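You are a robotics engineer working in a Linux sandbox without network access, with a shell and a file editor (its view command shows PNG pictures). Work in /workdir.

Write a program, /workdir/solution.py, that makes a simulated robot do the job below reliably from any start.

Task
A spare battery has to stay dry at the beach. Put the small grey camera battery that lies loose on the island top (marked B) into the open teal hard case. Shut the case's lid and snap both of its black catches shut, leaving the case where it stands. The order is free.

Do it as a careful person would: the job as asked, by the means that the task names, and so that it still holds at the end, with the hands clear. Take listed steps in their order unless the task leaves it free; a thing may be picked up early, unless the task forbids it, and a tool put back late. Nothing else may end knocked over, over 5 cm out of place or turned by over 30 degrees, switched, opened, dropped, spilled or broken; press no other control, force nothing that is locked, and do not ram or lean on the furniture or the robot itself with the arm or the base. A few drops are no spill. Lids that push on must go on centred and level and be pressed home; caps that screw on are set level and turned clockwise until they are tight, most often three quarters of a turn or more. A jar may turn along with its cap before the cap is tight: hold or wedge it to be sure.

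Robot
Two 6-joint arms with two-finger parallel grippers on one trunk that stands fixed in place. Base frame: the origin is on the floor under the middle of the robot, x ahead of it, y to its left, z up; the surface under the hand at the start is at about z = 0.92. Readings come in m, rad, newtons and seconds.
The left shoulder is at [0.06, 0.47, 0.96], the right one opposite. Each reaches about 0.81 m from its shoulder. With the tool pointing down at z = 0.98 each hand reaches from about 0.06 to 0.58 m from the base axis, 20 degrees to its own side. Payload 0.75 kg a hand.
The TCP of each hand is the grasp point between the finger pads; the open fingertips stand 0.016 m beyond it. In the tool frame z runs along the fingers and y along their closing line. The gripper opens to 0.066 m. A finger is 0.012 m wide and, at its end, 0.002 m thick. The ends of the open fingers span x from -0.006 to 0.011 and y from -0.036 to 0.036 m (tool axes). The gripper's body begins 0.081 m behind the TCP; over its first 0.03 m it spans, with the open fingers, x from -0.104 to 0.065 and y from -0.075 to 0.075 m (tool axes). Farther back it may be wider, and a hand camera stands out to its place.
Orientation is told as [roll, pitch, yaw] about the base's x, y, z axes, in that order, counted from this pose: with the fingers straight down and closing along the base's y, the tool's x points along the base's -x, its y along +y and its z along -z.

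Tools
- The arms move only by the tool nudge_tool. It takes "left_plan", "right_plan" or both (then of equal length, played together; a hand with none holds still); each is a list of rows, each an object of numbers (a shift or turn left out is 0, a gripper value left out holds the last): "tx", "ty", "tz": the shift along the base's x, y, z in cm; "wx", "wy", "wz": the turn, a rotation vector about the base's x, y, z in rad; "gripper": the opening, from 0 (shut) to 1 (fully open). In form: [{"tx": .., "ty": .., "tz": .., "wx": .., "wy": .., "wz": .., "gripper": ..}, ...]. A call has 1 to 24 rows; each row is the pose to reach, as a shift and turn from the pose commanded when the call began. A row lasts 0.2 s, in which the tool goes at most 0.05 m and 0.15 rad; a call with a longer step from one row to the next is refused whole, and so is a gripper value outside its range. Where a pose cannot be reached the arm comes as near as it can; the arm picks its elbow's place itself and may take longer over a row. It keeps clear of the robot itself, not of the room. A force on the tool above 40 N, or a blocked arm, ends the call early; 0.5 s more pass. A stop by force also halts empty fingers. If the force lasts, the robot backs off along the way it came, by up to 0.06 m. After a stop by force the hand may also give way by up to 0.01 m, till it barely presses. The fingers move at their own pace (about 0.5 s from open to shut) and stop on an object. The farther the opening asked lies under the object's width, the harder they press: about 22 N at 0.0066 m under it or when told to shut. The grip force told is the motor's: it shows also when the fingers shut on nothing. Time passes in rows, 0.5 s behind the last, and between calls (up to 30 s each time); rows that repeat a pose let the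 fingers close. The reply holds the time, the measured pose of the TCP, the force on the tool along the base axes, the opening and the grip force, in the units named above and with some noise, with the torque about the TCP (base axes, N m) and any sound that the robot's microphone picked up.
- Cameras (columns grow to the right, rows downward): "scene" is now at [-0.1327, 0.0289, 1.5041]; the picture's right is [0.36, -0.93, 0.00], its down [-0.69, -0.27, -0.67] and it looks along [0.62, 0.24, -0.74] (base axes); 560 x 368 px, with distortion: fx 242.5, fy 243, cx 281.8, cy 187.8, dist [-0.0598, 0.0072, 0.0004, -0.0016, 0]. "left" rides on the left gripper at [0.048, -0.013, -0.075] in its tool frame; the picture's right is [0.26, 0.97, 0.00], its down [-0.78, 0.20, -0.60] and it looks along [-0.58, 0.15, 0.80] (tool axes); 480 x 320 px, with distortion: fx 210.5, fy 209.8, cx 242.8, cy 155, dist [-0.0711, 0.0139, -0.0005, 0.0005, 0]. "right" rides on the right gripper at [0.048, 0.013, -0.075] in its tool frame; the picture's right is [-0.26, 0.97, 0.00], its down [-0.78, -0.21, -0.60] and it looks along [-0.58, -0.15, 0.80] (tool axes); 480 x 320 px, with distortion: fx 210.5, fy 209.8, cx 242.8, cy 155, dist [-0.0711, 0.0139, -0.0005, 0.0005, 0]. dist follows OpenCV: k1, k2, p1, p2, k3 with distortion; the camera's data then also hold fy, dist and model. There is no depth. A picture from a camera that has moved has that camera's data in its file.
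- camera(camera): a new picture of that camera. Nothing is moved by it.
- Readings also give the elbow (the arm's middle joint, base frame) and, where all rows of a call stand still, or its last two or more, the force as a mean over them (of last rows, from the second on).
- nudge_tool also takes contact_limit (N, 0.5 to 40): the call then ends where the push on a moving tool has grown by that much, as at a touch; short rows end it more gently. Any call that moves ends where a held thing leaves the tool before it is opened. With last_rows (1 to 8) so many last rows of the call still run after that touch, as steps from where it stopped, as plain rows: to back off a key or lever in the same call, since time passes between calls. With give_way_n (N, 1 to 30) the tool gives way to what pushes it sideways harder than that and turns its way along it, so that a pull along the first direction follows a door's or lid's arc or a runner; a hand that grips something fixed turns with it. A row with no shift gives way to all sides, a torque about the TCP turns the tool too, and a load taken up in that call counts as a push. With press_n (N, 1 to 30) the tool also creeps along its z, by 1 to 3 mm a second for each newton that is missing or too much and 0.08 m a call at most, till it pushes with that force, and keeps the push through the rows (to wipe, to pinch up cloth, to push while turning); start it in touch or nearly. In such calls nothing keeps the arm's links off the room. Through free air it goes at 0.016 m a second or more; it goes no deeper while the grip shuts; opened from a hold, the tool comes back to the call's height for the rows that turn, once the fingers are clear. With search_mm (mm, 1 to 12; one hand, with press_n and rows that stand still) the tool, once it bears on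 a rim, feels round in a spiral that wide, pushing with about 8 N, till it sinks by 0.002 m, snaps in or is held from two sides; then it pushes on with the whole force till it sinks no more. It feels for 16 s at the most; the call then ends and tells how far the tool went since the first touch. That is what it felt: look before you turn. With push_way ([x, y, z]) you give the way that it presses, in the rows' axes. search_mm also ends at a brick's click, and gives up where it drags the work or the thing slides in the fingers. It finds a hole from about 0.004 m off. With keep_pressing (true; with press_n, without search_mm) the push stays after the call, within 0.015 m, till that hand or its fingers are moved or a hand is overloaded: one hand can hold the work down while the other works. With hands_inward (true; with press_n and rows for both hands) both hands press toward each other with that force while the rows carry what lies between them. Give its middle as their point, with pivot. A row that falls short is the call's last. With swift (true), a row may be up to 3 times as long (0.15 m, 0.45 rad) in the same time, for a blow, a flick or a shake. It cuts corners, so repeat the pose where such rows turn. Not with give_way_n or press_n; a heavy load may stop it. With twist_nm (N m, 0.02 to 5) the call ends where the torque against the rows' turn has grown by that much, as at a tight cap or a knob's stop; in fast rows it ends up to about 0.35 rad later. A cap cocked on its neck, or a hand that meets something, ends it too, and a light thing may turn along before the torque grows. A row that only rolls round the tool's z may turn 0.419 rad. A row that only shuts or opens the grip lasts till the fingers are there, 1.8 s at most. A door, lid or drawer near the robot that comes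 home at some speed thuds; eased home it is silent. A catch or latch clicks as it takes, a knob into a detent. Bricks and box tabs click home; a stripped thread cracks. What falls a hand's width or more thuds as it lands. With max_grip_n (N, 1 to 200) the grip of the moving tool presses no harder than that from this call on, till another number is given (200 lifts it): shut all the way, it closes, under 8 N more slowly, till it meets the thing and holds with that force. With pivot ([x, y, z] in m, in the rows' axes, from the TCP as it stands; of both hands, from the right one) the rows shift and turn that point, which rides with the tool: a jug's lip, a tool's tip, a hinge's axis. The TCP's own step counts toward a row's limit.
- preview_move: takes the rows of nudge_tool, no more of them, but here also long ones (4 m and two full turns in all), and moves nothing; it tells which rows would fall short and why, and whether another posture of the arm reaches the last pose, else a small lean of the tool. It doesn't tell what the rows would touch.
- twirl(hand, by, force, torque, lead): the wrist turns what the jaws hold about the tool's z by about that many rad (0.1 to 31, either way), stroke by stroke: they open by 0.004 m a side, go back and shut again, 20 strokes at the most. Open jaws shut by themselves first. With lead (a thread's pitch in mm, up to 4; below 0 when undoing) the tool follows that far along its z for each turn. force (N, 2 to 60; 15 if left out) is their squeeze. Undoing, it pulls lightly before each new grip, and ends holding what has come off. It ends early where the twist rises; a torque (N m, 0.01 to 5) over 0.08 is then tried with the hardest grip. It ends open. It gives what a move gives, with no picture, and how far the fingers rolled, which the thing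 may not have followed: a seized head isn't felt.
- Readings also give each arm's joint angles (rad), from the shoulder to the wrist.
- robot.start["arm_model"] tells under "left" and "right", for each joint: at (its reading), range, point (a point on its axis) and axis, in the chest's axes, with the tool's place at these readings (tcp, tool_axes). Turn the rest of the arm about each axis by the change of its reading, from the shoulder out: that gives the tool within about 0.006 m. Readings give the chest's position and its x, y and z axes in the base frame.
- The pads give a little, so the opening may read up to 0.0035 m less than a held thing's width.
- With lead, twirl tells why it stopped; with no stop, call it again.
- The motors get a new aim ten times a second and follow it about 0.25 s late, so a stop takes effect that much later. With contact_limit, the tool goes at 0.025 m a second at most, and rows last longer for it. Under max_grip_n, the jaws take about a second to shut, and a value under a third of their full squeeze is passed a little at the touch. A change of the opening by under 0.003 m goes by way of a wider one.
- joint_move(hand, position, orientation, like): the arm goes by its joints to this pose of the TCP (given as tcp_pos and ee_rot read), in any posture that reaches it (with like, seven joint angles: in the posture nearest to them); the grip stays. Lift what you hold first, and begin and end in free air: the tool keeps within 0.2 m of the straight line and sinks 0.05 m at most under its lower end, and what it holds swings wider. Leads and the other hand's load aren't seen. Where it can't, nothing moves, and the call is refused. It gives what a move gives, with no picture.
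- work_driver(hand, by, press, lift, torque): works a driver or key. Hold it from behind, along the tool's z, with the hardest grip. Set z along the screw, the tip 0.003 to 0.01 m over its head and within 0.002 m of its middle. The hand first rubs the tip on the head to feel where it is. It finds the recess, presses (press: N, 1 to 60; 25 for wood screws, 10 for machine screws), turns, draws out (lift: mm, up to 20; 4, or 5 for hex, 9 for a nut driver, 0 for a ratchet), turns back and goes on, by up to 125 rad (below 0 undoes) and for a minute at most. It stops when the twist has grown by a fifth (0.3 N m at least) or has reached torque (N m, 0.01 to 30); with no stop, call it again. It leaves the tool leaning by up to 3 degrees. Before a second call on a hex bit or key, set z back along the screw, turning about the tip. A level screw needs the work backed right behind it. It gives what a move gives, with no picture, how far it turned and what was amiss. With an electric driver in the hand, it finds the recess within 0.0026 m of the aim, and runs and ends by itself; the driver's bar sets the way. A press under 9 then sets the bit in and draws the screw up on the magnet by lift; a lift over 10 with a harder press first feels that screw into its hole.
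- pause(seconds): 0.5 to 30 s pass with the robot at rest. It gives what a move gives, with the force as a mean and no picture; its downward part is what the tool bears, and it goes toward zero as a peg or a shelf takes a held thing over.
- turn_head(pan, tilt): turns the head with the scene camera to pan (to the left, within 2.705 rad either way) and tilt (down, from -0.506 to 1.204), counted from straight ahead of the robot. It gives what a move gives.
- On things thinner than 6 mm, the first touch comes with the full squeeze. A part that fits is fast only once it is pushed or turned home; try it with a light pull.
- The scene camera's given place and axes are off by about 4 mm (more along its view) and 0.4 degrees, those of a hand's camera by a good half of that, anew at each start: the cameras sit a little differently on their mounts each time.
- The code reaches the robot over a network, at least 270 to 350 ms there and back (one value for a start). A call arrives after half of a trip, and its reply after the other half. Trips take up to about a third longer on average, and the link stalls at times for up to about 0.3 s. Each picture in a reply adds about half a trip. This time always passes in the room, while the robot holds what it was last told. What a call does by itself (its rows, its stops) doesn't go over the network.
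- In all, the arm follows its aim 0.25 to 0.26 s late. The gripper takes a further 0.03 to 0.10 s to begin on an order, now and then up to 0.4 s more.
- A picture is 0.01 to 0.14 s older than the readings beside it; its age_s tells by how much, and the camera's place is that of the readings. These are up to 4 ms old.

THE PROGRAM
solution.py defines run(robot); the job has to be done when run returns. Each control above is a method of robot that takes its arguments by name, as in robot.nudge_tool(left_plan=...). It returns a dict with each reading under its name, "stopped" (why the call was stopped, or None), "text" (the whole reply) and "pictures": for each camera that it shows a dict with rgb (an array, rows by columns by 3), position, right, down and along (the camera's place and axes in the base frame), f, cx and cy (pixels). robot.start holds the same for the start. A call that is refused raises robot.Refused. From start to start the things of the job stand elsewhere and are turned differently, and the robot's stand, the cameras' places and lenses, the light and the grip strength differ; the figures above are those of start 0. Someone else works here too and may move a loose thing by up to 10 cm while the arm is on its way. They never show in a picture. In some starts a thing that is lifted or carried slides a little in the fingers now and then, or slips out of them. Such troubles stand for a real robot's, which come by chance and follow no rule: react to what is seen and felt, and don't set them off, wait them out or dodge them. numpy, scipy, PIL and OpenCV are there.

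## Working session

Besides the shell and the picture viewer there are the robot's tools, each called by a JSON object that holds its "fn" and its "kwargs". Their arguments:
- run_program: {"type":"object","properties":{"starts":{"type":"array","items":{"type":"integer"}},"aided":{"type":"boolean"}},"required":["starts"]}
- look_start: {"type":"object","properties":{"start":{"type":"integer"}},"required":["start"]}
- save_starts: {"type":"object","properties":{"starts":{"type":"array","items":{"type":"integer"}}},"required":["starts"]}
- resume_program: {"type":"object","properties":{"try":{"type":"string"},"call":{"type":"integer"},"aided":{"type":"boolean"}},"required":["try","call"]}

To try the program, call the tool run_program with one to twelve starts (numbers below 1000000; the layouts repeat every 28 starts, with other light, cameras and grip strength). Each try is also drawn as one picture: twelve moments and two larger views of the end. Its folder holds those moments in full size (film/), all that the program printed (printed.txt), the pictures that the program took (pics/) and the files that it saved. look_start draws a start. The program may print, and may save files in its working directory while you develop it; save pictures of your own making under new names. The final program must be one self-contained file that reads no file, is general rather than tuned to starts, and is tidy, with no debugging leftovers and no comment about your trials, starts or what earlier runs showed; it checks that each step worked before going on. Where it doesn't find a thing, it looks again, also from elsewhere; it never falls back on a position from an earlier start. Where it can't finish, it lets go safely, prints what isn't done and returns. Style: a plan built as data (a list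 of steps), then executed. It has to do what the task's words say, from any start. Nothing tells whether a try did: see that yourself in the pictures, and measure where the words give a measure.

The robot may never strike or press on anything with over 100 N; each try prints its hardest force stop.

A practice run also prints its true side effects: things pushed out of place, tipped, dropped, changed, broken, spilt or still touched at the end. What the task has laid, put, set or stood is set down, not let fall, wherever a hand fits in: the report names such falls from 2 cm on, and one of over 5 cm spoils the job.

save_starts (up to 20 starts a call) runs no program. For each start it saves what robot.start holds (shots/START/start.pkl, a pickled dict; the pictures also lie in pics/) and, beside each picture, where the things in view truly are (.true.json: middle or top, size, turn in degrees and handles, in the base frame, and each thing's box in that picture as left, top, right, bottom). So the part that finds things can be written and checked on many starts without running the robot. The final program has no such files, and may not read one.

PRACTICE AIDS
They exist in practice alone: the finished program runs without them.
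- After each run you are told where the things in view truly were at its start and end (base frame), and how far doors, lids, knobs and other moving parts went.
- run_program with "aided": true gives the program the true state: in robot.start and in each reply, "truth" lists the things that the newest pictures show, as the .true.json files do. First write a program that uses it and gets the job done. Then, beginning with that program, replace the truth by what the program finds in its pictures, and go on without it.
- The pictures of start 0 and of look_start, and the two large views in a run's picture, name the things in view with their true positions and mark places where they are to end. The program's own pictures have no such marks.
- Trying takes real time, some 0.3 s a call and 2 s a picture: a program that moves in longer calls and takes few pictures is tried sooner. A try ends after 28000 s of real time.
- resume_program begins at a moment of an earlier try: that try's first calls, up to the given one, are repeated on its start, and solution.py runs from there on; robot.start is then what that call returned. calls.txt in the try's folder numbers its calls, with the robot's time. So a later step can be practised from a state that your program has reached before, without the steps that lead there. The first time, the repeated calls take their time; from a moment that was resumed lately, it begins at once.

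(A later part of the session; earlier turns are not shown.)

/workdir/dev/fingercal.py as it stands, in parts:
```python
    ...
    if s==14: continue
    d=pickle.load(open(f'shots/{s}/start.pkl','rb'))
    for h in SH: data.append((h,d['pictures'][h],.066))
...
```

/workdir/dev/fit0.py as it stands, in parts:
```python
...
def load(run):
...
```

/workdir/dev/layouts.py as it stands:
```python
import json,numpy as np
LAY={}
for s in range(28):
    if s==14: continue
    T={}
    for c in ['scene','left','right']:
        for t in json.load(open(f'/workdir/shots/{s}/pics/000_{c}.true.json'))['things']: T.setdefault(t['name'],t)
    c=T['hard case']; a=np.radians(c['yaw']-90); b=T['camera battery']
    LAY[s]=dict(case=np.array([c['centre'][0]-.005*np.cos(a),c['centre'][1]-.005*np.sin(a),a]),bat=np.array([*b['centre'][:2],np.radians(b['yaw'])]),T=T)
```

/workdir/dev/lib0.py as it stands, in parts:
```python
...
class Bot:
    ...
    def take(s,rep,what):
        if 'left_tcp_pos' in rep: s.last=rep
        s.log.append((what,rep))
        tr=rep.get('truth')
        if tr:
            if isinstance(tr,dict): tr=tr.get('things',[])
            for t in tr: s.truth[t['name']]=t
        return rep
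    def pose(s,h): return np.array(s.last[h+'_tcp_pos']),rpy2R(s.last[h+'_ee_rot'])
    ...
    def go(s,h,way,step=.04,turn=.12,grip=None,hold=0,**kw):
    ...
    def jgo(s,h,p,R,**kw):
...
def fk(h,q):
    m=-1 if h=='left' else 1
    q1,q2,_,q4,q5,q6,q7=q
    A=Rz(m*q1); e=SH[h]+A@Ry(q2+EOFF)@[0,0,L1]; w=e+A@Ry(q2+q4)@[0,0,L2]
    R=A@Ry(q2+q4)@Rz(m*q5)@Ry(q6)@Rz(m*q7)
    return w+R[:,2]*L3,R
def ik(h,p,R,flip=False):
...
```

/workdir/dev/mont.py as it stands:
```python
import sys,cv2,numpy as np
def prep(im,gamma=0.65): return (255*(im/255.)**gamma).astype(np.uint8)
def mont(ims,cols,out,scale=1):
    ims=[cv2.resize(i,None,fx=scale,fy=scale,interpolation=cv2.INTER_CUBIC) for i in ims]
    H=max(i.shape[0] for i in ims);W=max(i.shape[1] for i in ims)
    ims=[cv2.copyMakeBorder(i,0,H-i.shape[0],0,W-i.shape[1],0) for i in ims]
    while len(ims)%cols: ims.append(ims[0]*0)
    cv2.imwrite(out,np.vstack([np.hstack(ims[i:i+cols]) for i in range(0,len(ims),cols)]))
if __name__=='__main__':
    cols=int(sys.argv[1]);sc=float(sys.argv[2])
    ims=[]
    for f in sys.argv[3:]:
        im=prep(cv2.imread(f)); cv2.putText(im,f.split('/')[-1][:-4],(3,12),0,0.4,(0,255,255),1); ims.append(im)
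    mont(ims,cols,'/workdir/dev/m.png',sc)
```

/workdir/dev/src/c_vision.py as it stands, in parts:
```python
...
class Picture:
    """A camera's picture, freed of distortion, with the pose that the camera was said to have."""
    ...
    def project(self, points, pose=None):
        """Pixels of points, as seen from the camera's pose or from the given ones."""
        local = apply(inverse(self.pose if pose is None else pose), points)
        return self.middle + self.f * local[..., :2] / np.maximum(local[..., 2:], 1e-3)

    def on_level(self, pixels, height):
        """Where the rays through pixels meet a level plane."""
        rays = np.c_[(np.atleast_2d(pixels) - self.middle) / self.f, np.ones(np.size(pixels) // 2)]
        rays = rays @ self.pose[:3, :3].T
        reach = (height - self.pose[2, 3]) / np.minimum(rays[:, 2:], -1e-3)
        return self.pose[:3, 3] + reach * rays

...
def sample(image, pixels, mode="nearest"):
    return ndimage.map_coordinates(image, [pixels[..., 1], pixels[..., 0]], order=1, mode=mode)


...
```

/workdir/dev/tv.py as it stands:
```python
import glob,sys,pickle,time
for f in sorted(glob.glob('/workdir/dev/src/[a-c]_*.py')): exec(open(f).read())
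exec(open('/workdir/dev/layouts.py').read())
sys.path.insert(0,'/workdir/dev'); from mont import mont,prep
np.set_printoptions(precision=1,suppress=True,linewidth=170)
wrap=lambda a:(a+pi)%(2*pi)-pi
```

View /workdir/start0/pics/000_scene.png

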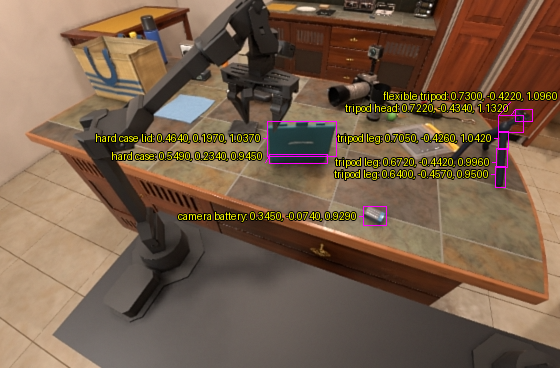

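```bash
cd /workdir && ls runs/009_start22 runs/009_start22/* | head -50; cat runs/009_start22/printed.txt; python3 - <<'E'
import pickle
L=pickle.load(open('runs/009_start22/log.pkl','rb'))
print(L[3][1]['text'])
print(L[0][1].keys())
import pprint
pprint.pprint(L[0][1]['arm_model'] if 'arm_model' in L[0][1] else None)
E
cat shots/0/pics/000_scene.true.json | python3 -c "
import json,sys
for t in json.load(sys.stdin)['things']: print(t)"
```

```text
runs/009_start22/calls.txt
runs/009_start22/film.png
runs/009_start22/log.pkl
runs/009_start22/printed.txt
runs/009_start22/solution.py

runs/009_start22:
calls.txt
film
film.png
log.pkl
pics
printed.txt
solution.py

runs/009_start22/film:
00_38s.png
01_43s.png
02_54s.png
03_60s.png
04_66s.png
05_71s.png
06_81s.png
07_87s.png
08_92s.png
09_98s.png
10_110s.png
11_111s.png

runs/009_start22/pics:
095_left.json
095_left.png
098_left.json
098_left.png
104_left.json
104_left.png
106_left.json
106_left.png
108_left.json
108_left.png
111_left.json
111_left.png
113_left.json
113_left.png
115_left.json
115_left.png
118_left.json
118_left.png
120_left.json
120_left.png
[0.047  0.0546 0.0777] err mm [-1.2  1.9  8.8] deg [-0.9  0.8 -0.6] F [2.6, -1.6, 6.8]
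STOPPED stopped in row 7 (left hand): the force on the tool changed by as much as was asked; the commanded pose now lies on the row's line, as far along as the tool got []
[0.0466 0.0553 0.061 ] err mm [0. 0. 0.] deg [0. 0. 0.] F [-4.3, 4.2, -3.3] ["stopped in row 7 (left hand): the force on the tool changed by as much as was asked; the commanded pose now lies on the row's line, as far along as the tool got"]
lid -0.0 catches 80.0 37.5 case [0.481, 0.13, 0.945] -138.0
[0.0481 0.0555 0.0613] err mm [-1.   1.   5.4] deg [ 0.2  0.6 -0.1] F [2.4, -3.4, 6.0] []
[0.0464 0.0554 0.0607] err mm [ 0.2 -0.2  9.8] deg [-0.2  0.1 -0.1] F [0.8, 0.6, 7.7] []
[0.0452 0.055  0.0602] err mm [ 1.3 -0.9 14.3] deg [-0.5 -0.1 -0.1] F [5.6, -5.1, 16.8] []
0.061 0.0612 1.2 [0.0457 0.055  0.0604] err mm [ 0.6 -0.2 14.3] deg [-0.7 -0.7 -0.1] F [-3.0, 3.9, 5.4] [] lid -0.0 catches 80.0 37.5 case [0.482, 0.129, 0.945] -138.0
0.056 0.0568 1.2 [0.0463 0.0552 0.0606] err mm [-0.2  0.4 14.4] deg [-0.7 -0.8 -0.1] F [-9.9, 9.0, 3.6] [] lid -0.0 catches 80.0 37.6 case [0.482, 0.13, 0.945] -138.0
0.051 0.0512 1.0 [0.0476 0.0553 0.0608] err mm [-0.8  1.  14.7] deg [-0.5 -0.5 -0.2] F [-5.9, 4.4, 8.9] [] lid -0.0 catches 80.0 31.2 case [0.481, 0.13, 0.945] -139.0
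0.046 0.0466 0.6 [0.048  0.0552 0.0607] err mm [-1.1  1.5 14.5] deg [-0.7 -0.5 -0.2] F [-12.1, 10.1, 3.5] [] lid -0.0 catches 80.0 24.6 case [0.481, 0.13, 0.945] -139.0
0.041 0.0417 0.0 [0.0482 0.0554 0.0609] err mm [-1.4  1.6 14.7] deg [-0.6 -0.4 -0.2] F [-12.1, 11.1, 4.0] [] lid -0.0 catches 80.0 16.7 case [0.48, 0.13, 0.945] -139.0
0.036 0.0353 0.1 [0.049  0.0552 0.0606] err mm [-1.4  1.8 14.7] deg [-0.7 -0.5 -0.2] F [-12.6, 12.9, 5.3] ['heard: click'] lid -0.0 catches 80.0 0.1 case [0.48, 0.13, 0.945] -139.0
0.031 0.0336 4.0 [0.0485 0.0552 0.061 ] err mm [-2.1  2.6 14.7] deg [-0.7 -0.3 -0.2] F [-14.1, 12.4, 5.5] [] lid -0.0 catches 80.0 -0.0 case [0.481, 0.13, 0.945] -139.0
0.026 0.0328 12.7 [0.0471 0.0554 0.061 ] err mm [-2.6  2.9 14.1] deg [-0.4 -0.1 -0.2] F [-14.4, 13.4, 2.5] [] lid -0.0 catches 80.0 -0.0 case [0.482, 0.129, 0.945] -139.0
lid -0.0 catches 80.0 0.0 case [0.483, 0.127, 0.945] -139.0
time: 82.4
left_tcp_pos: [0.3902, 0.1535, 1.0106]
left_ee_rot: [0.292, 0.0, -2.419]
left_contact_force: [2.0, -1.6, 7.0]
left_moment: [0.09, 0.23, -0.05]
left_grip_width: 0.066
left_grip_force: 0.0
left_joint angles: [0.752, 0.15, 0.0, 1.574, 0.03, 1.127, -1.676]
left_elbow: [0.1351, 0.4004, 1.2492]
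right_tcp_pos: [0.2997, -0.4703, 1.158]
right_ee_rot: [0.0, 0.011, 0.002]
right_contact_force: [-0.5, 0.1, -0.1]
right_moment: [-0.03, 0.0, -0.02]
right_grip_width: 0.0659
right_grip_force: 0.0
right_joint angles: [-0.002, -0.335, 0.0, 1.585, 0.0, 1.904, -0.003]
right_elbow: [0.0172, -0.4694, 1.2629]
left joints allow a turn about the tool's z of: [1.396, -4.712]
chest position: [0.0, -0.0, 0.9602]
chest axes: [[1.0, 0.0, 0.0], [0.0, 1.0, 0.0], [0.0, 0.0, 1.0]]
head pan, tilt: [0.145, 0.702]
stops so far: 1, the hardest at 40 N
dict_keys(['stopped', 'text', 'time', 'left_tcp_pos', 'left_ee_rot', 'left_contact_force', 'left_moment', 'left_grip_width', 'left_grip_force', 'left_joint angles', 'left_elbow', 'right_tcp_pos', 'right_ee_rot', 'right_contact_force', 'right_moment', 'right_grip_width', 'right_grip_force', 'right_joint angles', 'right_elbow', "left joints allow a turn about the tool's z of", 'chest position', 'chest axes', 'head pan, tilt', 'stops so far', 'truth', 'pictures', 'arm_model'])
{'left': {'at': [0.64001, -0.03578, 0.0, 1.05784, -0.00122, 2.12843, 0.63879],
          'axis': [[0.0, 0.0, -1.0],
                   [0.5972, 0.8021, 0.0],
                   [0.0, 0.0, 0.0],
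                   [0.5972, 0.8021, 0.0],
                   [-0.6843, 0.5096, -0.5216],
                   [0.5967, 0.8024, 0.001],
                   [0.0065, -0.0061, 1.0]],
          'point': [[0.06, 0.47, -0.048],
                    [0.06, 0.47, 0.0],
                    [0.06, 0.47, 0.0],
                    [0.0991, 0.4409, 0.3019],
                    [0.236, 0.339, 0.4063],
                    [0.3044, 0.288, 0.4584],
                    [0.3037, 0.2887, 0.3537]],
          'range': [[-3.05433, 3.05433],
                    [-1.81514, 1.22173],
                    [0.0, 0.0],
                    [0.03491, 3.10669],
                    [-3.05433, 3.05433],
                    [-1.8326, 2.19911],
                    [-3.05433, 3.05433]],
          'slides': [False, False, False, False, False, False, False],
          'tcp': [0.3032, 0.2892, 0.2587],
          'tool_axes': [[-1.0, -0.0001, 0.0057],
                        [-0.0001, 1.0, 0.0061],
                        [-0.0057, 0.0061, -1.0]]},
 'right': {'at': [0.00087, -0.33632, 0.0, 1.58493, -0.00105, 1.90101, -0.00244],
           'axis': [[0.0, 0.0, 1.0],
                    [-0.0009, 1.0, 0.0],
                    [0.0, 0.0, 0.0],
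                    [-0.0009, 1.0, 0.0],
                    [0.9485, 0.0009, 0.3168],
                    [-0.0006, 1.0, -0.001],
                    [-0.0079, -0.001, -1.0]],
           'point': [[0.06, -0.47, -0.0481],
                     [0.06, -0.47, 0.0],
                     [0.06, -0.47, 0.0],
                     [0.0172, -0.47, 0.3028],
                     [0.2069, -0.4699, 0.3662],
                     [0.3017, -0.4698, 0.3979],
                     [0.3009, -0.4699, 0.2931]],
           'range': [[-3.05433, 3.05433],
                     [-1.81514, 1.22173],
                     [0.0, 0.0],
                     [0.03491, 3.10669],
                     [-3.05433, 3.05433],
                     [-1.8326, 2.19911],
                     [-3.05433, 3.05433]],
           'slides': [False, False, False, False, False, False, False],
           'tcp': [0.3002, -0.47, 0.1981],
           'tool_axes': [[-1.0, -0.0022, 0.0071],
                         [-0.0022, 1.0, -0.001],
                         [-0.0071, -0.001, -1.0]]}}
{'name': 'camera battery', 'centre': [0.345, -0.074, 0.929], 'size': [0.052, 0.036, 0.018], 'yaw': 77.0, 'tilt': 0, 'foot_top_z': [0.92, 0.938], 'box': [363, 206, 386, 225]}
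{'name': 'hard case', 'centre': [0.549, 0.234, 0.945], 'size': [0.2, 0.14, 0.05], 'yaw': 114.0, 'tilt': 0, 'foot_top_z': [0.92, 0.97], 'box': [269, 154, 327, 163]}
{'name': 'hard case lid', 'centre': [0.464, 0.197, 1.037], 'handles': [[0.452, 0.192, 1.11]], 'moves': 'turns', 'axis': [0.4, -0.92, 0.0], 'pivot': [0.482, 0.205, 0.97], 'now': 100.4, 'shut_open': [0.0, 120.0], 'box': [267, 121, 336, 156]}
{'name': 'left case catch', 'centre': [0.651, 0.219, 0.948], 'handles': [[0.668, 0.226, 0.95]], 'moves': 'turns', 'axis': [-0.4, 0.92, 0.0], 'pivot': [0.631, 0.21, 0.948], 'now': 80.0, 'shut_open': [0.0, 80.0]}
{'name': 'right case catch', 'centre': [0.607, 0.32, 0.948], 'handles': [[0.624, 0.327, 0.95]], 'moves': 'turns', 'axis': [-0.4, 0.92, 0.0], 'pivot': [0.587, 0.311, 0.948], 'now': 80.0, 'shut_open': [0.0, 80.0]}
{'name': 'tripod leg', 'centre': [0.64, -0.457, 0.95], 'moves': 'turns', 'axis': [0.42, -0.91, 0.0], 'pivot': [0.659, -0.448, 0.978], 'now': -0.0, 'shut_open': [-60.0, 60.0], 'box': [495, 166, 505, 187]}
{'name': 'tripod leg', 'centre': [0.672, -0.442, 0.996], 'moves': 'turns', 'axis': [0.71, 0.33, -0.62], 'pivot': [0.692, -0.432, 1.024], 'now': -0.0, 'shut_open': [-60.0, 60.0], 'box': [496, 148, 507, 167]}
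{'name': 'tripod leg', 'centre': [0.705, -0.426, 1.042], 'moves': 'turns', 'axis': [0.42, -0.91, 0.0], 'pivot': [0.725, -0.418, 1.07], 'now': -0.0, 'shut_open': [-60.0, 60.0], 'box': [498, 131, 508, 149]}
{'name': 'tripod head', 'centre': [0.722, -0.434, 1.132], 'handles': [[0.709, -0.424, 1.134]], 'moves': 'turns', 'axis': [0.77, -0.64, 0.0], 'pivot': [0.724, -0.432, 1.116], 'now': 12.0, 'shut_open': [-45.0, 45.0], 'box': [515, 109, 532, 121]}
{'name': 'flexible tripod', 'centre': [0.73, -0.422, 1.096], 'size': [0.048, 0.037, 0.071], 'yaw': -90.0, 'tilt': 0, 'foot_top_z': [1.061, 1.132], 'box': [498, 115, 523, 132]}
```

```bash
cd /workdir && python3 - <<'E'
exec(open('dev/layouts.py').read())
for s,l in LAY.items():
    c=l['case'];b=l['bat']
    dl=lambda p,y:np.hypot(p[0]-.06,p[1]-y)
    print(s,'case %.3f %.3f %4.0f'%(c[0],c[1],(np.degrees(c[2])+180)%360-180),'L %.2f R %.2f'%(dl(c,.47),dl(c,-.47)),'| bat %.3f %.3f %4.0f'%(b[0],b[1],np.degrees(b[2])),'L %.2f R %.2f'%(dl(b,.47),dl(b,-.47)),'d %.2f'%np.hypot(*(c[:2]-b[:2])))
E
python3 dev/mont.py 3 1.0 shots/5/pics/000_scene.png shots/7/pics/000_scene.png shots/15/pics/000_scene.png shots/21/pics/000_scene.png shots/22/pics/000_scene.png shots/1/pics/000_scene.png
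```

```text
0 case 0.544 0.232   24 L 0.54 R 0.85 | bat 0.345 -0.074   77 L 0.61 R 0.49 d 0.37
1 case 0.351 0.052 -159 L 0.51 R 0.60 | bat 0.436 -0.179  140 L 0.75 R 0.48 d 0.25
2 case 0.438 0.171 -169 L 0.48 R 0.74 | bat 0.496 -0.090 -138 L 0.71 R 0.58 d 0.27
3 case 0.393 -0.042   16 L 0.61 R 0.54 | bat 0.433 -0.231  -12 L 0.79 R 0.44 d 0.19
4 case 0.523 0.251 -141 L 0.51 R 0.86 | bat 0.467 -0.003   52 L 0.62 R 0.62 d 0.26
5 case 0.387 0.115  145 L 0.48 R 0.67 | bat 0.603 -0.029   82 L 0.74 R 0.70 d 0.26
6 case 0.460 0.011  125 L 0.61 R 0.63 | bat 0.541 -0.222  -59 L 0.84 R 0.54 d 0.25
7 case 0.504 0.192  115 L 0.52 R 0.80 | bat 0.570 0.033  -34 L 0.67 R 0.72 d 0.17
8 case 0.428 0.054   78 L 0.56 R 0.64 | bat 0.430 -0.166  157 L 0.74 R 0.48 d 0.22
9 case 0.457 0.021  -86 L 0.60 R 0.63 | bat 0.621 -0.312   14 L 0.96 R 0.58 d 0.37
10 case 0.508 -0.078 -153 L 0.71 R 0.60 | bat 0.518 -0.318   66 L 0.91 R 0.48 d 0.24
11 case 0.420 0.125   61 L 0.50 R 0.69 | bat 0.525 -0.139  144 L 0.77 R 0.57 d 0.28
12 case 0.415 -0.055   24 L 0.63 R 0.55 | bat 0.565 -0.343   72 L 0.96 R 0.52 d 0.32
13 case 0.507 0.123 -164 L 0.57 R 0.74 | bat 0.555 -0.078 -115 L 0.74 R 0.63 d 0.21
15 case 0.590 0.162  130 L 0.61 R 0.83 | bat 0.520 -0.230  145 L 0.84 R 0.52 d 0.40
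16 case 0.514 0.278 -123 L 0.49 R 0.88 | bat 0.504 -0.106  108 L 0.73 R 0.57 d 0.38
17 case 0.533 0.226  -91 L 0.53 R 0.84 | bat 0.495 -0.086  -44 L 0.71 R 0.58 d 0.31
18 case 0.418 0.067 -159 L 0.54 R 0.65 | bat 0.483 -0.208 -140 L 0.80 R 0.50 d 0.28
19 case 0.475 0.063 -156 L 0.58 R 0.68 | bat 0.675 -0.279   41 L 0.97 R 0.64 d 0.40
20 case 0.522 0.194   55 L 0.54 R 0.81 | bat 0.490 -0.143 -149 L 0.75 R 0.54 d 0.34
21 case 0.409 0.145  161 L 0.48 R 0.71 | bat 0.574 -0.025 -160 L 0.71 R 0.68 d 0.24
22 case 0.460 0.142  126 L 0.52 R 0.73 | bat 0.448 -0.040 -120 L 0.64 R 0.58 d 0.18
23 case 0.450 0.053  152 L 0.57 R 0.65 | bat 0.432 -0.141   28 L 0.72 R 0.50 d 0.19
24 case 0.416 0.113  -73 L 0.50 R 0.68 | bat 0.473 -0.216  114 L 0.80 R 0.48 d 0.33
25 case 0.578 0.155  162 L 0.61 R 0.81 | bat 0.449 -0.080 -136 L 0.67 R 0.55 d 0.27
26 case 0.401 0.100   11 L 0.50 R 0.66 | bat 0.504 -0.092  -77 L 0.72 R 0.58 d 0.22
27 case 0.477 -0.031 -104 L 0.65 R 0.61 | bat 0.530 -0.230  125 L 0.84 R 0.53 d 0.21
```

View /workdir/dev/m.png

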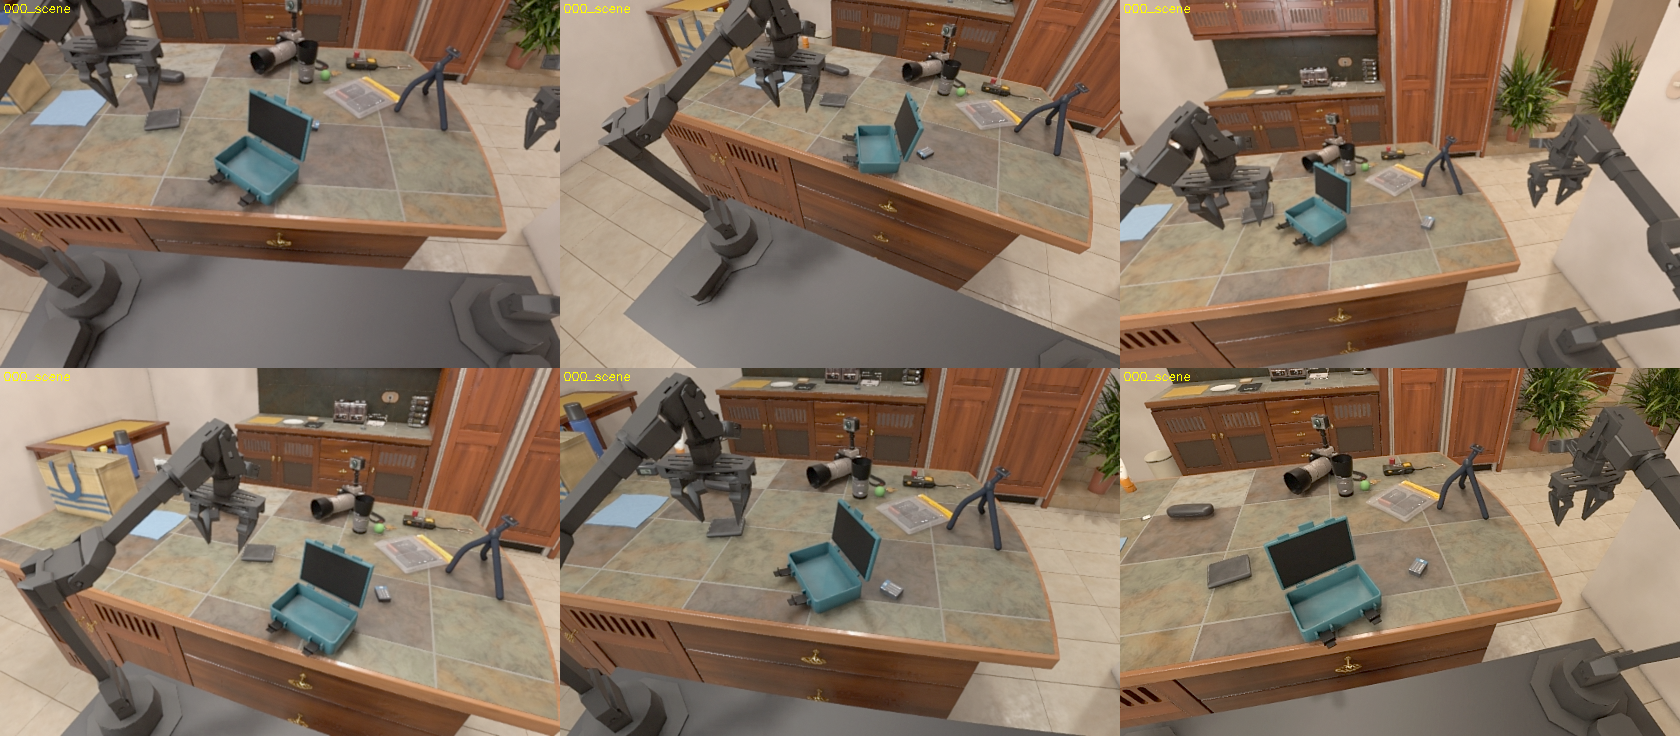

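View /workdir/runs/009_start22/film.png

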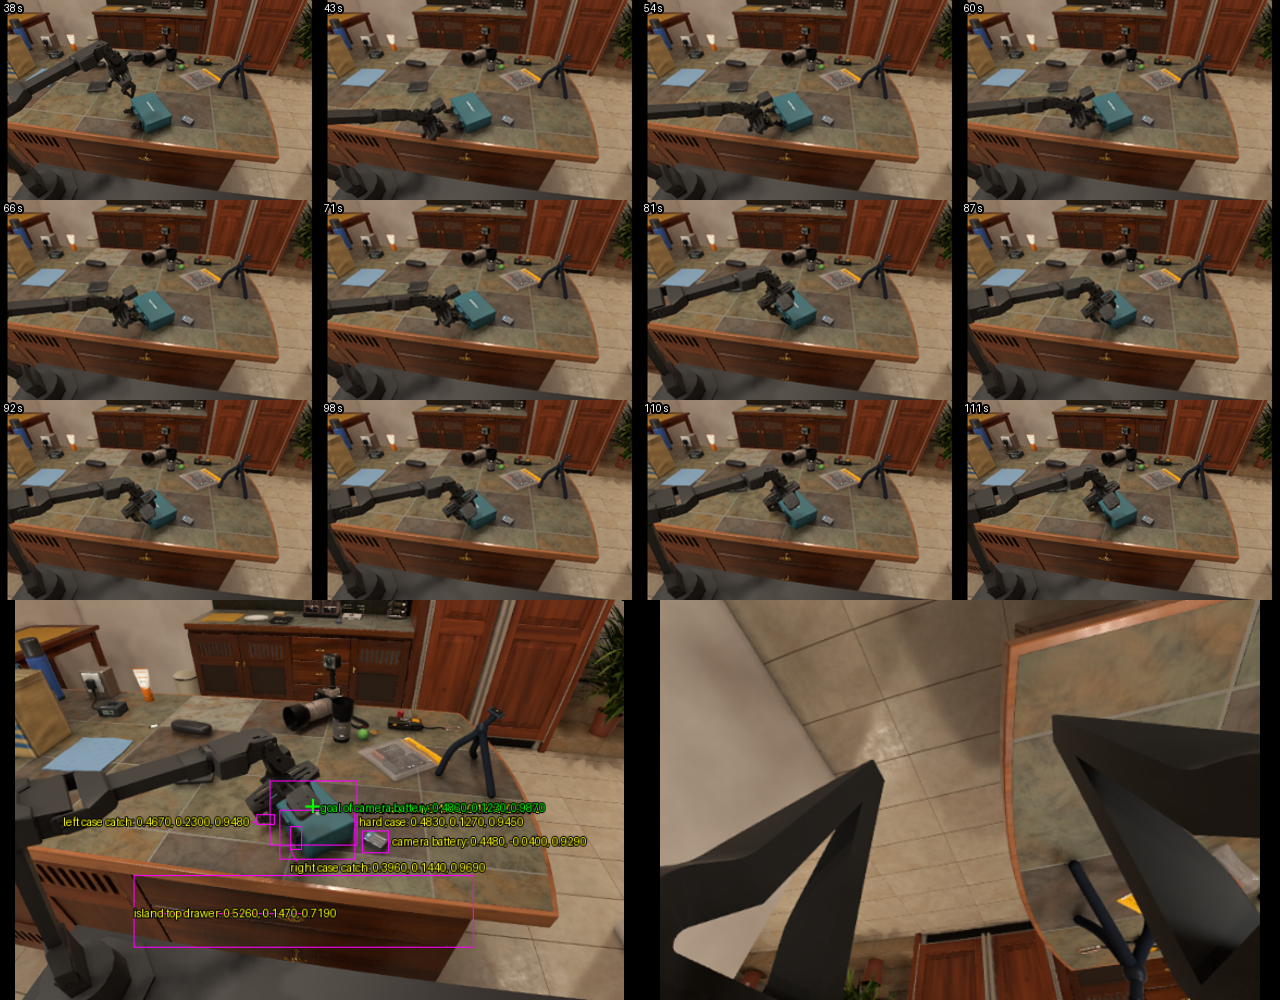

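```bash
cd /workdir && cat > dev/e6.py <<'E'
def run(robot):
    b=Bot(robot); D=[]
    try:
        rng=np.random.default_rng(1)
        for h,bases in (('right',[np.array([.3,.45,0,1.0,.0,1.2,.0]),np.array([.3,-.1,0,1.6,.6,1.2,1.0])]),('left',[np.array([.4,.3,0,.9,-.5,1.3,-1.0])])):
          for q0 in bases:
            print(h,fk(h,q0)[0])
            b.jgo(h,*fk(h,q0)); q=q0.copy(); D.append((h,q.copy(),ik(h,*b.pose(h)),np.array(b.last[h+'_contact_force'])))
            seq=[.01]*5+[-.01]*8+[.005]*8+[-.05,.05,-.05,.05]
            for d in seq:
                q=q+d*np.array([1,-1,0,1,2,2,2])
                b.go(h,[fk(h,q)]); D.append((h,q.copy(),ik(h,*b.pose(h)),np.array(b.last[h+'_contact_force'])))
                print(d,np.round((q-D[-1][2])*1000,1)[[0,1,3,4,5,6]],D[-1][3])
            r=robot.pause(seconds=2); b.take(r,'p'); print('pause',np.round((q-ik(h,*b.pose(h)))*1000,1)[[0,1,3,4,5,6]])
        print(robot.preview_move(left_plan=[dict(tx=1.)])['text'])
    finally: pickle.dump(D,open('fric.pkl','wb'))
E
cat dev/lib0.py dev/e6.py > solution.py; python3 - <<'E'
exec(open('/workdir/dev/lib0.py').read())
for h,q in (('right',[.3,.45,0,1.0,.0,1.2,.0]),('right',[.3,-.1,0,1.6,.6,1.2,1.0]),('left',[.4,.3,0,.9,-.5,1.3,-1.0])): print(fk(h,np.array(q))[0])
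E
```

```text
[ 0.6105 -0.2997  1.0644]
[ 0.4222 -0.248   1.1376]
[0.5898 0.3462 1.1997]
```

```bash
cd /workdir && sed -i 's/np.array(\[.3,.45,0,1.0,.0,1.2,.0\])/np.array([.42,.45,0,1.0,.0,1.2,.0])/' dev/e6.py && cat dev/lib0.py dev/e6.py > solution.py
```

```text
(no output)
```

{"fn": "run_program", "kwargs": {"starts": [1], "aided": true}}

```text
start 1: the program ran to its end; ended at 104 s after 82 calls; force stops 0; side effects: none; picture: runs/010_start1/film.png
truly, at the start (base frame, m): camera battery middle [0.436, -0.179, 0.929], turned 140.0 degrees; hard case middle [0.346, 0.05, 0.945], turned -69.0 degrees; hard case lid middle [0.433, 0.084, 1.037], turned to 100.4 degrees (shut 0.0, open 120.0); left case catch middle [0.245, 0.069, 0.948], turned to 80.0 degrees (shut 0.0, open 80.0); right case catch middle [0.285, -0.033, 0.948], turned to 80.0 degrees (shut 0.0, open 80.0); wallet middle [0.528, 0.34, 0.929], turned -76.0 degrees; tripod leg middle [0.64, -0.457, 0.95], turned to -0.0 degrees (shut -60.0, open 60.0); tripod leg middle [0.672, -0.442, 0.996], turned to -0.0 degrees (shut -60.0, open 60.0); tripod leg middle [0.705, -0.426, 1.042], turned to -0.0 degrees (shut -60.0, open 60.0); tripod head middle [0.722, -0.434, 1.132], turned to 12.0 degrees (shut -45.0, open 45.0); flexible tripod middle [0.73, -0.422, 1.096], turned -90.0 degrees
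truly, at the end (base frame, m): camera battery middle [0.436, -0.179, 0.929], turned 140.0 degrees; hard case middle [0.346, 0.05, 0.945], turned -69.0 degrees; hard case lid middle [0.433, 0.084, 1.037], turned to 100.4 degrees (shut 0.0, open 120.0); left case catch middle [0.245, 0.069, 0.948], turned to 80.0 degrees (shut 0.0, open 80.0); right case catch middle [0.285, -0.033, 0.948], turned to 80.0 degrees (shut 0.0, open 80.0); wallet middle [0.528, 0.34, 0.929], turned -76.0 degrees; tripod leg middle [0.672, -0.442, 0.996], turned to -0.0 degrees (shut -60.0, open 60.0); tripod leg middle [0.705, -0.426, 1.042], turned to -0.0 degrees (shut -60.0, open 60.0); tripod leg middle [0.73, -0.352, 1.002], turned to -0.0 degrees (shut -60.0, open 60.0); tripod leg middle [0.732, -0.385, 1.046], turned to -0.0 degrees (shut -60.0, open 60.0); tripod leg middle [0.64, -0.457, 0.95], turned to -0.0 degrees (shut -60.0, open 60.0); tripod head middle [0.722, -0.434, 1.132], turned to 12.0 degrees (shut -45.0, open 45.0); flexible tripod middle [0.73, -0.422, 1.096], turned -90.0 degrees; tripod leg middle [0.719, -0.332, 0.952], turned to 0.0 degrees (shut -60.0, open 60.0); tripod leg middle [0.752, -0.421, 1.039], turned to -0.0 degrees (shut -60.0, open 60.0); phone middle [0.758, -0.225, 0.925], turned -141.0 degrees
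truly, parts that move: hard case lid turns from 0 (shut) to 120 (open) degrees: 100.4 at the start, 100.4 to 100.4 on the way, 100.4 at the end; left case catch turns from 0 (shut) to 80 (open) degrees: 80 at the start, 80 to 80 on the way, 80 at the end; right case catch turns from 0 (shut) to 80 (open) degrees: 80 at the start, 80 to 80 on the way, 80 at the end; tripod leg turns from -60 (shut) to 60 (open) degrees: -0 at the start, -0 to -0 on the way, -0 at the end; tripod leg turns from -60 (shut) to 60 (open) degrees: -0 at the start, -0 to -0 on the way, -0 at the end; tripod leg turns from -60 (shut) to 60 (open) degrees: -0 at the start, -0 to -0 on the way, -0 at the end; tripod head turns from -45 (shut) to 45 (open) degrees: 12 at the start, 12 to 12 on the way, 12 at the end; tripod leg turns from -60 (shut) to 60 (open) degrees: -0 at the start, -0 to -0 on the way, -0 at the end
7 -10.4 -17.9] [-14.9  -2.8  -7.4]
-0.01 [ -8.2   4.5  -7.4  15.9  -9.7 -18.7] [-13.   -4.   -7.3]
0.005 [ -3.2  -0.1  -3.2  18.8  -1.3 -12.1] [-5.4 -0.6 -3.5]
0.005 [ -6.8  -4.7   1.3  23.1   7.7 -17.3] [6.5 2.2 6.1]
0.005 [ -6.2  -9.8   3.5  23.3   6.4 -15.7] [8.9 2.2 4.5]
0.005 [ -3.1 -15.1   5.3  20.2   2.5  -9. ] [10.1  2.5  5.1]
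0.005 [ -5.7 -18.5   2.1  24.    3.7 -14.4] [9.6 3.4 1.8]
0.005 [ -2.8 -23.8   3.5  18.2   2.9  -9.3] [14.3  4.   6. ]
0.005 [ -5.6 -27.2   7.4  26.5   1.3 -18.8] [11.2  4.   2.1]
0.005 [ -2.1 -29.    6.3  23.5  -0.3 -11.6] [16.6  5.7  4.9]
-0.05 [-11.1  10.1 -14.   15.4  -5.1 -22.6] [-14.   -3.   -8.3]
0.05 [ -3.4 -31.7  20.   25.6  -2.5 -19.5] [16.9  5.   6.5]
-0.05 [ -8.8   5.4   1.8  16.3 -22.7 -27.2] [-13.2  -3.2  -7.5]
0.05 [ -8.4 -28.2  23.8  31.6  -7.4 -29.3] [15.5  4.5  6.2]
pause [ -9.6 -24.   17.7  32.   -7.3 -29.9]
left [0.5898 0.3462 1.1997]
0.01 [  4.9   1.4 -21.6  -9.1  13.3   9.4] [-2.3  0.8 -1.3]
0.01 [  7.6  -7.4 -15.  -13.3   5.9  14.6] [-0.1  0.4 -0.6]
0.01 [  5.3 -18.   -3.2 -11.5   2.4  12.2] [ 8.1 -2.4  6.2]
0.01 [  6.  -28.9 -12.1  -9.   12.9   7.7] [21.6 -7.7 10.1]
0.01 [  5.3 -29.2 -11.5  -8.3  10.7  14.1] [19.3 -7.7  9.7]
-0.01 [ -2.4 -20.2 -19.1 -15.2  -4.1   3.6] [ 3.1 -2.6 -0.7]
-0.01 [ -0.4  -8.2 -17.1 -20.6  -5.8   8.3] [-9.8  3.6 -8.7]
-0.01 [ -2.1   1.7 -21.9 -15.2  -3.9   0.4] [-15.4   5.5 -11.5]
-0.01 [  0.1   8.  -24.2 -17.    2.3   4.9] [-17.5   7.  -11.6]
-0.01 [ -1.1   6.1 -17.3 -18.5  -5.1   0.5] [-15.9   5.8  -9.8]
-0.01 [ -0.   13.1 -25.  -19.7   5.2   6.1] [-6.7  1.1 -0.8]
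-0.01 [ -2.2   4.4 -16.2 -17.5  -8.1   5.4] [-18.5   6.3 -12.2]
-0.01 [  0.1   3.6 -11.2 -22.5  -9.7  14.3] [-18.5   6.4 -12.6]
0.005 [  3.8  -1.1  -6.5 -12.2  -1.1  12.7] [-5.4  2.7 -1.3]
0.005 [  6.5  -7.1  -3.3 -16.    2.7  16.5] [-3.4  2.6 -1.6]
0.005 [  3.3 -13.5   3.2  -7.    2.    9.4] [ 6.7 -2.2  5.9]
0.005 [  6.2 -17.7   3.4 -12.4   1.4  18.2] [2.2 0.2 0.6]
0.005 [  4.1 -22.9   8.3 -11.    1.3   9.8] [10.  -2.2  5.8]
0.005 [  6.4 -26.   -1.3 -10.7   9.1  13.4] [16.9 -6.  10. ]
0.005 [  5.3 -32.4   4.2 -10.    3.2   8.5] [18.4 -5.7 10.2]
0.005 [  3.6 -37.5   2.5  -9.8   2.9  11.8] [22.2 -9.3 11.3]
-0.05 [ -4.1  -2.9  -7.7 -24.7 -13.1   8.1] [-19.4   7.1 -12. ]
0.05 [  6.2 -44.3  10.2 -12.4   4.1  16.2] [17.5 -6.7  7.2]
-0.05 [  3.6   5.1 -22.2 -23.8   3.9   6.5] [-10.1   2.1  -3.7]
0.05 [ 12.4 -37.6   8.7 -17.7   2.8  23. ] [22.7 -9.2 11.3]
pause [ 11.5 -35.5   6.  -19.4   0.9  21.8]
every row is in reach
```

```bash
cd /workdir && cat runs/010_start1/printed.txt | head -66; tail -5 runs/010_start1/calls.txt | cut -c1-400
```

```text
right [ 0.5861 -0.235   1.0644]
0.01 [  6.1  -3.9 -16.9   4.5  21.5   8.8] [9.8 3.7 4.5]
0.01 [  7.9 -14.2  -6.6   0.9   8.9  12.2] [ 0.6  0.6 -1.2]
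0.01 [  4.1 -23.   -0.7   3.7   8.9   3.5] [14.6  7.6  4.5]
0.01 [  1.2 -31.8  -2.4   6.3   9.7   3.3] [20.2  8.8  5.7]
0.01 [  1.3 -39.3  -3.9   5.3  15.1   5.5] [24.1 11.2  5.5]
-0.01 [ -5.4 -29.3  -6.8   1.7  -6.7  -8.2] [-6.  -2.  -7.7]
-0.01 [ -4.3 -19.6 -12.7  -0.9  -2.6  -3.3] [-2.4 -1.5 -4.3]
-0.01 [ -4.4  -9.6 -21.7  -2.3   4.5  -3.9] [-10.2  -4.3  -6.4]
-0.01 [ -3.7   1.9 -28.   -2.2   4.3  -1.7] [-17.9  -7.7  -7.6]
-0.01 [ -3.4   9.8 -32.4  -2.2  14.1  -4.8] [-5.1 -1.9 -0.3]
-0.01 [ -3.2  11.4 -34.5  -1.3  10.   -3.8] [-20.2  -8.6  -6.6]
-0.01 [ -1.6   6.1 -24.6  -3.6   2.4   1.6] [-21.   -9.2  -7.4]
-0.01 [ -4.4  10.5 -33.8  -0.7  11.   -7.3] [-17.2  -6.1  -5.4]
0.005 [  1.1   6.6 -31.    2.8  25.7   4.6] [-3.6 -1.4  0.4]
0.005 [  1.1   1.7 -26.2   3.5  27.3   5.5] [7.2 2.2 5.1]
0.005 [  1.7  -4.  -23.6   2.9  22.6  -1.1] [4.2 1.3 0.9]
0.005 [  1.4  -9.  -19.9   5.5  21.2  -0.1] [6.2 2.4 2.3]
0.005 [  1.5 -13.4 -15.9   7.3  15.1   2.3] [6.1 2.1 1.4]
0.005 [  0.3 -17.6 -19.7   4.5  23.7   3.9] [16.7  6.3  5.2]
0.005 [  0.2 -23.8 -14.8   2.9  14.    5.6] [12.6  4.2  2. ]
0.005 [ -3.4 -29.1  -9.2  13.7  13.   -5.2] [17.7  8.2  4.2]
-0.05 [ -4.8   9.8 -34.6   1.2  11.1 -10. ] [-21.8  -8.4  -8.2]
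0.05 [  0.7 -39.6 -13.4   3.2  21.8   4.1] [17.4  7.8  1.8]
-0.05 [ -4.    5.  -23.3  -3.2   0.3  -0.4] [-21.1  -8.   -7.7]
0.05 [  3.4 -29.5 -27.2   2.1  28.3   8.9] [23.2 10.2  4.8]
pause [  3.2 -25.2 -32.7  -1.   26.6   9.8]
right [ 0.4222 -0.248   1.1376]
0.01 [ -5.8 -21.5   6.7  26.2   2.  -20.6] [14.9  5.1  5.4]
0.01 [ -0.7 -23.8   4.5  23.    1.6 -11.7] [15.   4.5  5.2]
0.01 [ -2.9 -28.1  13.   26.4  -2.5 -16.3] [15.4  5.2  5.4]
0.01 [ -6.3 -25.4  11.2  28.5   1.5 -20.4] [15.7  4.5  6.5]
0.01 [ -9.7 -26.    7.2  28.9   8.1 -15.8] [15.6  5.   5.3]
-0.01 [-11.8 -14.1  -4.6  16.7  -3.3 -16.4] [-0.6 -0.2 -3.1]
-0.01 [-14.3  -4.3  -1.   20.9  -6.5 -22.6] [-7.  -2.2 -4.6]
-0.01 [-13.6   3.5  -4.3  20.8  -8.6 -22.9] [-13.6  -4.   -7.2]
-0.01 [-10.2   6.1 -10.7  13.1  -4.4 -15.1] [-13.   -4.4  -8.6]
-0.01 [ -8.    1.6  -5.7  16.1  -5.3 -14.7] [-11.9  -4.7  -6.3]
-0.01 [-10.4   2.2  -7.9  16.1  -5.1 -14.7] [-12.6  -4.4  -7.6]
-0.01 [-11.3  -1.   -1.6  15.7 -10.4 -17.9] [-14.9  -2.8  -7.4]
-0.01 [ -8.2   4.5  -7.4  15.9  -9.7 -18.7] [-13.   -4.   -7.3]
0.005 [ -3.2  -0.1  -3.2  18.8  -1.3 -12.1] [-5.4 -0.6 -3.5]
0.005 [ -6.8  -4.7   1.3  23.1   7.7 -17.3] [6.5 2.2 6.1]
0.005 [ -6.2  -9.8   3.5  23.3   6.4 -15.7] [8.9 2.2 4.5]
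0.005 [ -3.1 -15.1   5.3  20.2   2.5  -9. ] [10.1  2.5  5.1]
0.005 [ -5.7 -18.5   2.1  24.    3.7 -14.4] [9.6 3.4 1.8]
0.005 [ -2.8 -23.8   3.5  18.2   2.9  -9.3] [14.3  4.   6. ]
0.005 [ -5.6 -27.2   7.4  26.5   1.3 -18.8] [11.2  4.   2.1]
0.005 [ -2.1 -29.    6.3  23.5  -0.3 -11.6] [16.6  5.7  4.9]
-0.05 [-11.1  10.1 -14.   15.4  -5.1 -22.6] [-14.   -3.   -8.3]
0.05 [ -3.4 -31.7  20.   25.6  -2.5 -19.5] [16.9  5.   6.5]
-0.05 [ -8.8   5.4   1.8  16.3 -22.7 -27.2] [-13.2  -3.2  -7.5]
0.05 [ -8.4 -28.2  23.8  31.6  -7.4 -29.3] [15.5  4.5  6.2]
pause [ -9.6 -24.   17.7  32.   -7.3 -29.9]
left [0.5898 0.3462 1.1997]
0.01 [  4.9   1.4 -21.6  -9.1  13.3   9.4] [-2.3  0.8 -1.3]
0.01 [  7.6  -7.4 -15.  -13.3   5.9  14.6] [-0.1  0.4 -0.6]
0.01 [  5.3 -18.   -3.2 -11.5   2.4  12.2] [ 8.1 -2.4  6.2]
0.01 [  6.  -28.9 -12.1  -9.   12.9   7.7] [21.6 -7.7 10.1]
0.01 [  5.3 -29.2 -11.5  -8.3  10.7  14.1] [19.3 -7.7  9.7]
-0.01 [ -2.4 -20.2 -19.1 -15.2  -4.1   3.6] [ 3.1 -2.6 -0.7]
-0.01 [ -0.4  -8.2 -17.1 -20.6  -5.8   8.3] [-9.8  3.6 -8.7]
-0.01 [ -2.1   1.7 -21.9 -15.2  -3.9   0.4] [-15.4   5.5 -11.5]
-0.01 [  0.1   8.  -24.2 -17.    2.3   4.9] [-17.5   7.  -11.6]
-0.01 [ -1.1   6.1 -17.3 -18.5  -5.1   0.5] [-15.9   5.8  -9.8]
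-0.01 [ -0.   13.1 -25.  -19.7   5.2   6.1] [-6.7  1.1 -0.8]
78 98.3 s nudge_tool
79 99.6 s nudge_tool
80 101.0 s nudge_tool
81 103.8 s pause
82 104.2 s preview_move
```

```bash
cd /workdir && cat > /tmp/t2.py <<'E'
exec(open('dev/tv.py').read())
ims=[]
for s in (0,2,4,7,13,15,16,17,20,21,22,25):
    d=pickle.load(open(f'shots/{s}/start.pkl','rb'))
    P=Picture(d['pictures']['scene'])
    x,y=np.mgrid[.85:.15:-.0025,.55:-.55:-.0025]
    px=P.project(np.stack([x,y,0*x+TABLE],-1).reshape(-1,3)).reshape(*x.shape,2)
    im=np.stack([sample(P.rgb[...,k],px) for k in (2,1,0)],-1).clip(0,255).astype(np.uint8).copy()
    for r in (.6,.66):
      for sy in (.47,-.47): cv2.circle(im,(int((.55-sy)/.0025),int((.85-.06)/.0025)),int(r/.0025),(255,255,255),1)
    cv2.putText(im,str(s),(5,20),0,.6,(0,255,255),2); ims.append(im)
mont(ims,3,'dev/m.png')
E
python3 /tmp/t2.py
```

```text
(no output)
```

View /workdir/dev/m.png

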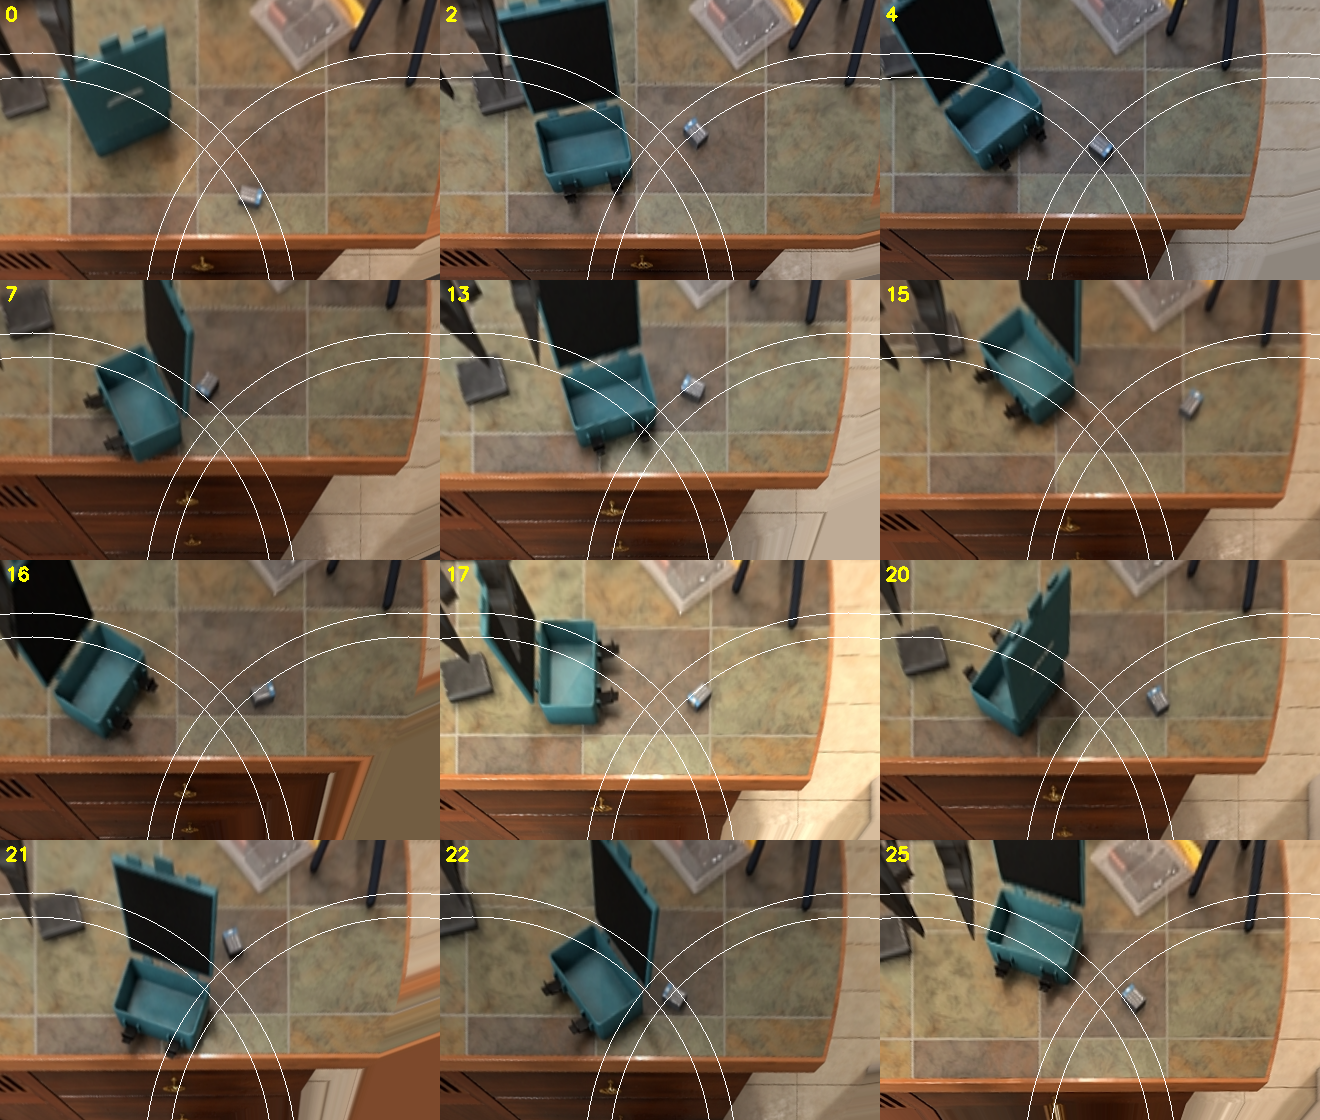

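```bash
cd /workdir
cat > /tmp/t3.py <<'E'
exec(open('dev/tv.py').read())
np.set_printoptions(precision=3)
ims=[]
for s,l in LAY.items():
    d=pickle.load(open(f'shots/{s}/start.pkl','rb'))
    P=Picture(d['pictures']['scene'])
    b=l['bat']; strip=np.r_[b[:2]-.02*np.array([np.cos(b[2]),np.sin(b[2])]),.938]
    px=P.project([strip])[0]; u,v=np.round(px).astype(int)
    blue = ndimage.gaussian_filter(P.blue, 1.0); cool=ndimage.gaussian_filter(P.cool,1.0)
    out=[]
    for im in (blue,cool):
        e=im-ndimage.uniform_filter(im,31); val=e[v-5:v+6,u-5:u+6].max()
        peaks=(e==ndimage.maximum_filter(e,7))&P.clear&(e>val)
        sp=P.on_level(np.argwhere(peaks)[:,::-1],.938) if peaks.any() else np.zeros((0,3))
        out+=[round(float(val),3),int(((sp[:,0]>.1)&(sp[:,0]<.85)&(abs(sp[:,1])<.6)).sum())]
    print(s,out)
    im=cv2.resize(P.rgb[v-20:v+20,u-20:u+20,::-1].clip(0,255).astype(np.uint8),None,fx=4,fy=4,interpolation=cv2.INTER_CUBIC); cv2.putText(im,str(s),(3,14),0,.5,(0,255,255),1); ims.append(im)
mont(ims,9,'dev/m.png')
E
python3 /tmp/t3.py
```

```text
0 [0.139, 7, 0.207, 0]
1 [0.134, 11, 0.181, 7]
2 [0.114, 18, 0.175, 8]
3 [0.134, 4, 0.203, 2]
4 [0.105, 17, 0.191, 0]
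5 [0.111, 12, 0.155, 14]
6 [0.139, 4, 0.201, 1]
7 [0.112, 11, 0.148, 11]
8 [0.123, 10, 0.191, 5]
9 [0.128, 14, 0.2, 6]
10 [0.137, 5, 0.194, 1]
11 [0.114, 14, 0.16, 3]
12 [0.138, 4, 0.191, 2]
13 [0.098, 27, 0.15, 6]
15 [0.12, 6, 0.135, 13]
16 [0.131, 7, 0.199, 1]
17 [0.116, 10, 0.167, 10]
18 [0.122, 10, 0.186, 5]
19 [0.14, 9, 0.2, 1]
20 [0.111, 8, 0.147, 9]
21 [0.104, 14, 0.137, 21]
22 [0.103, 20, 0.154, 17]
23 [0.123, 14, 0.214, 0]
24 [0.132, 8, 0.197, 7]
25 [0.124, 7, 0.172, 4]
26 [0.133, 6, 0.214, 0]
27 [0.134, 4, 0.186, 5]
```

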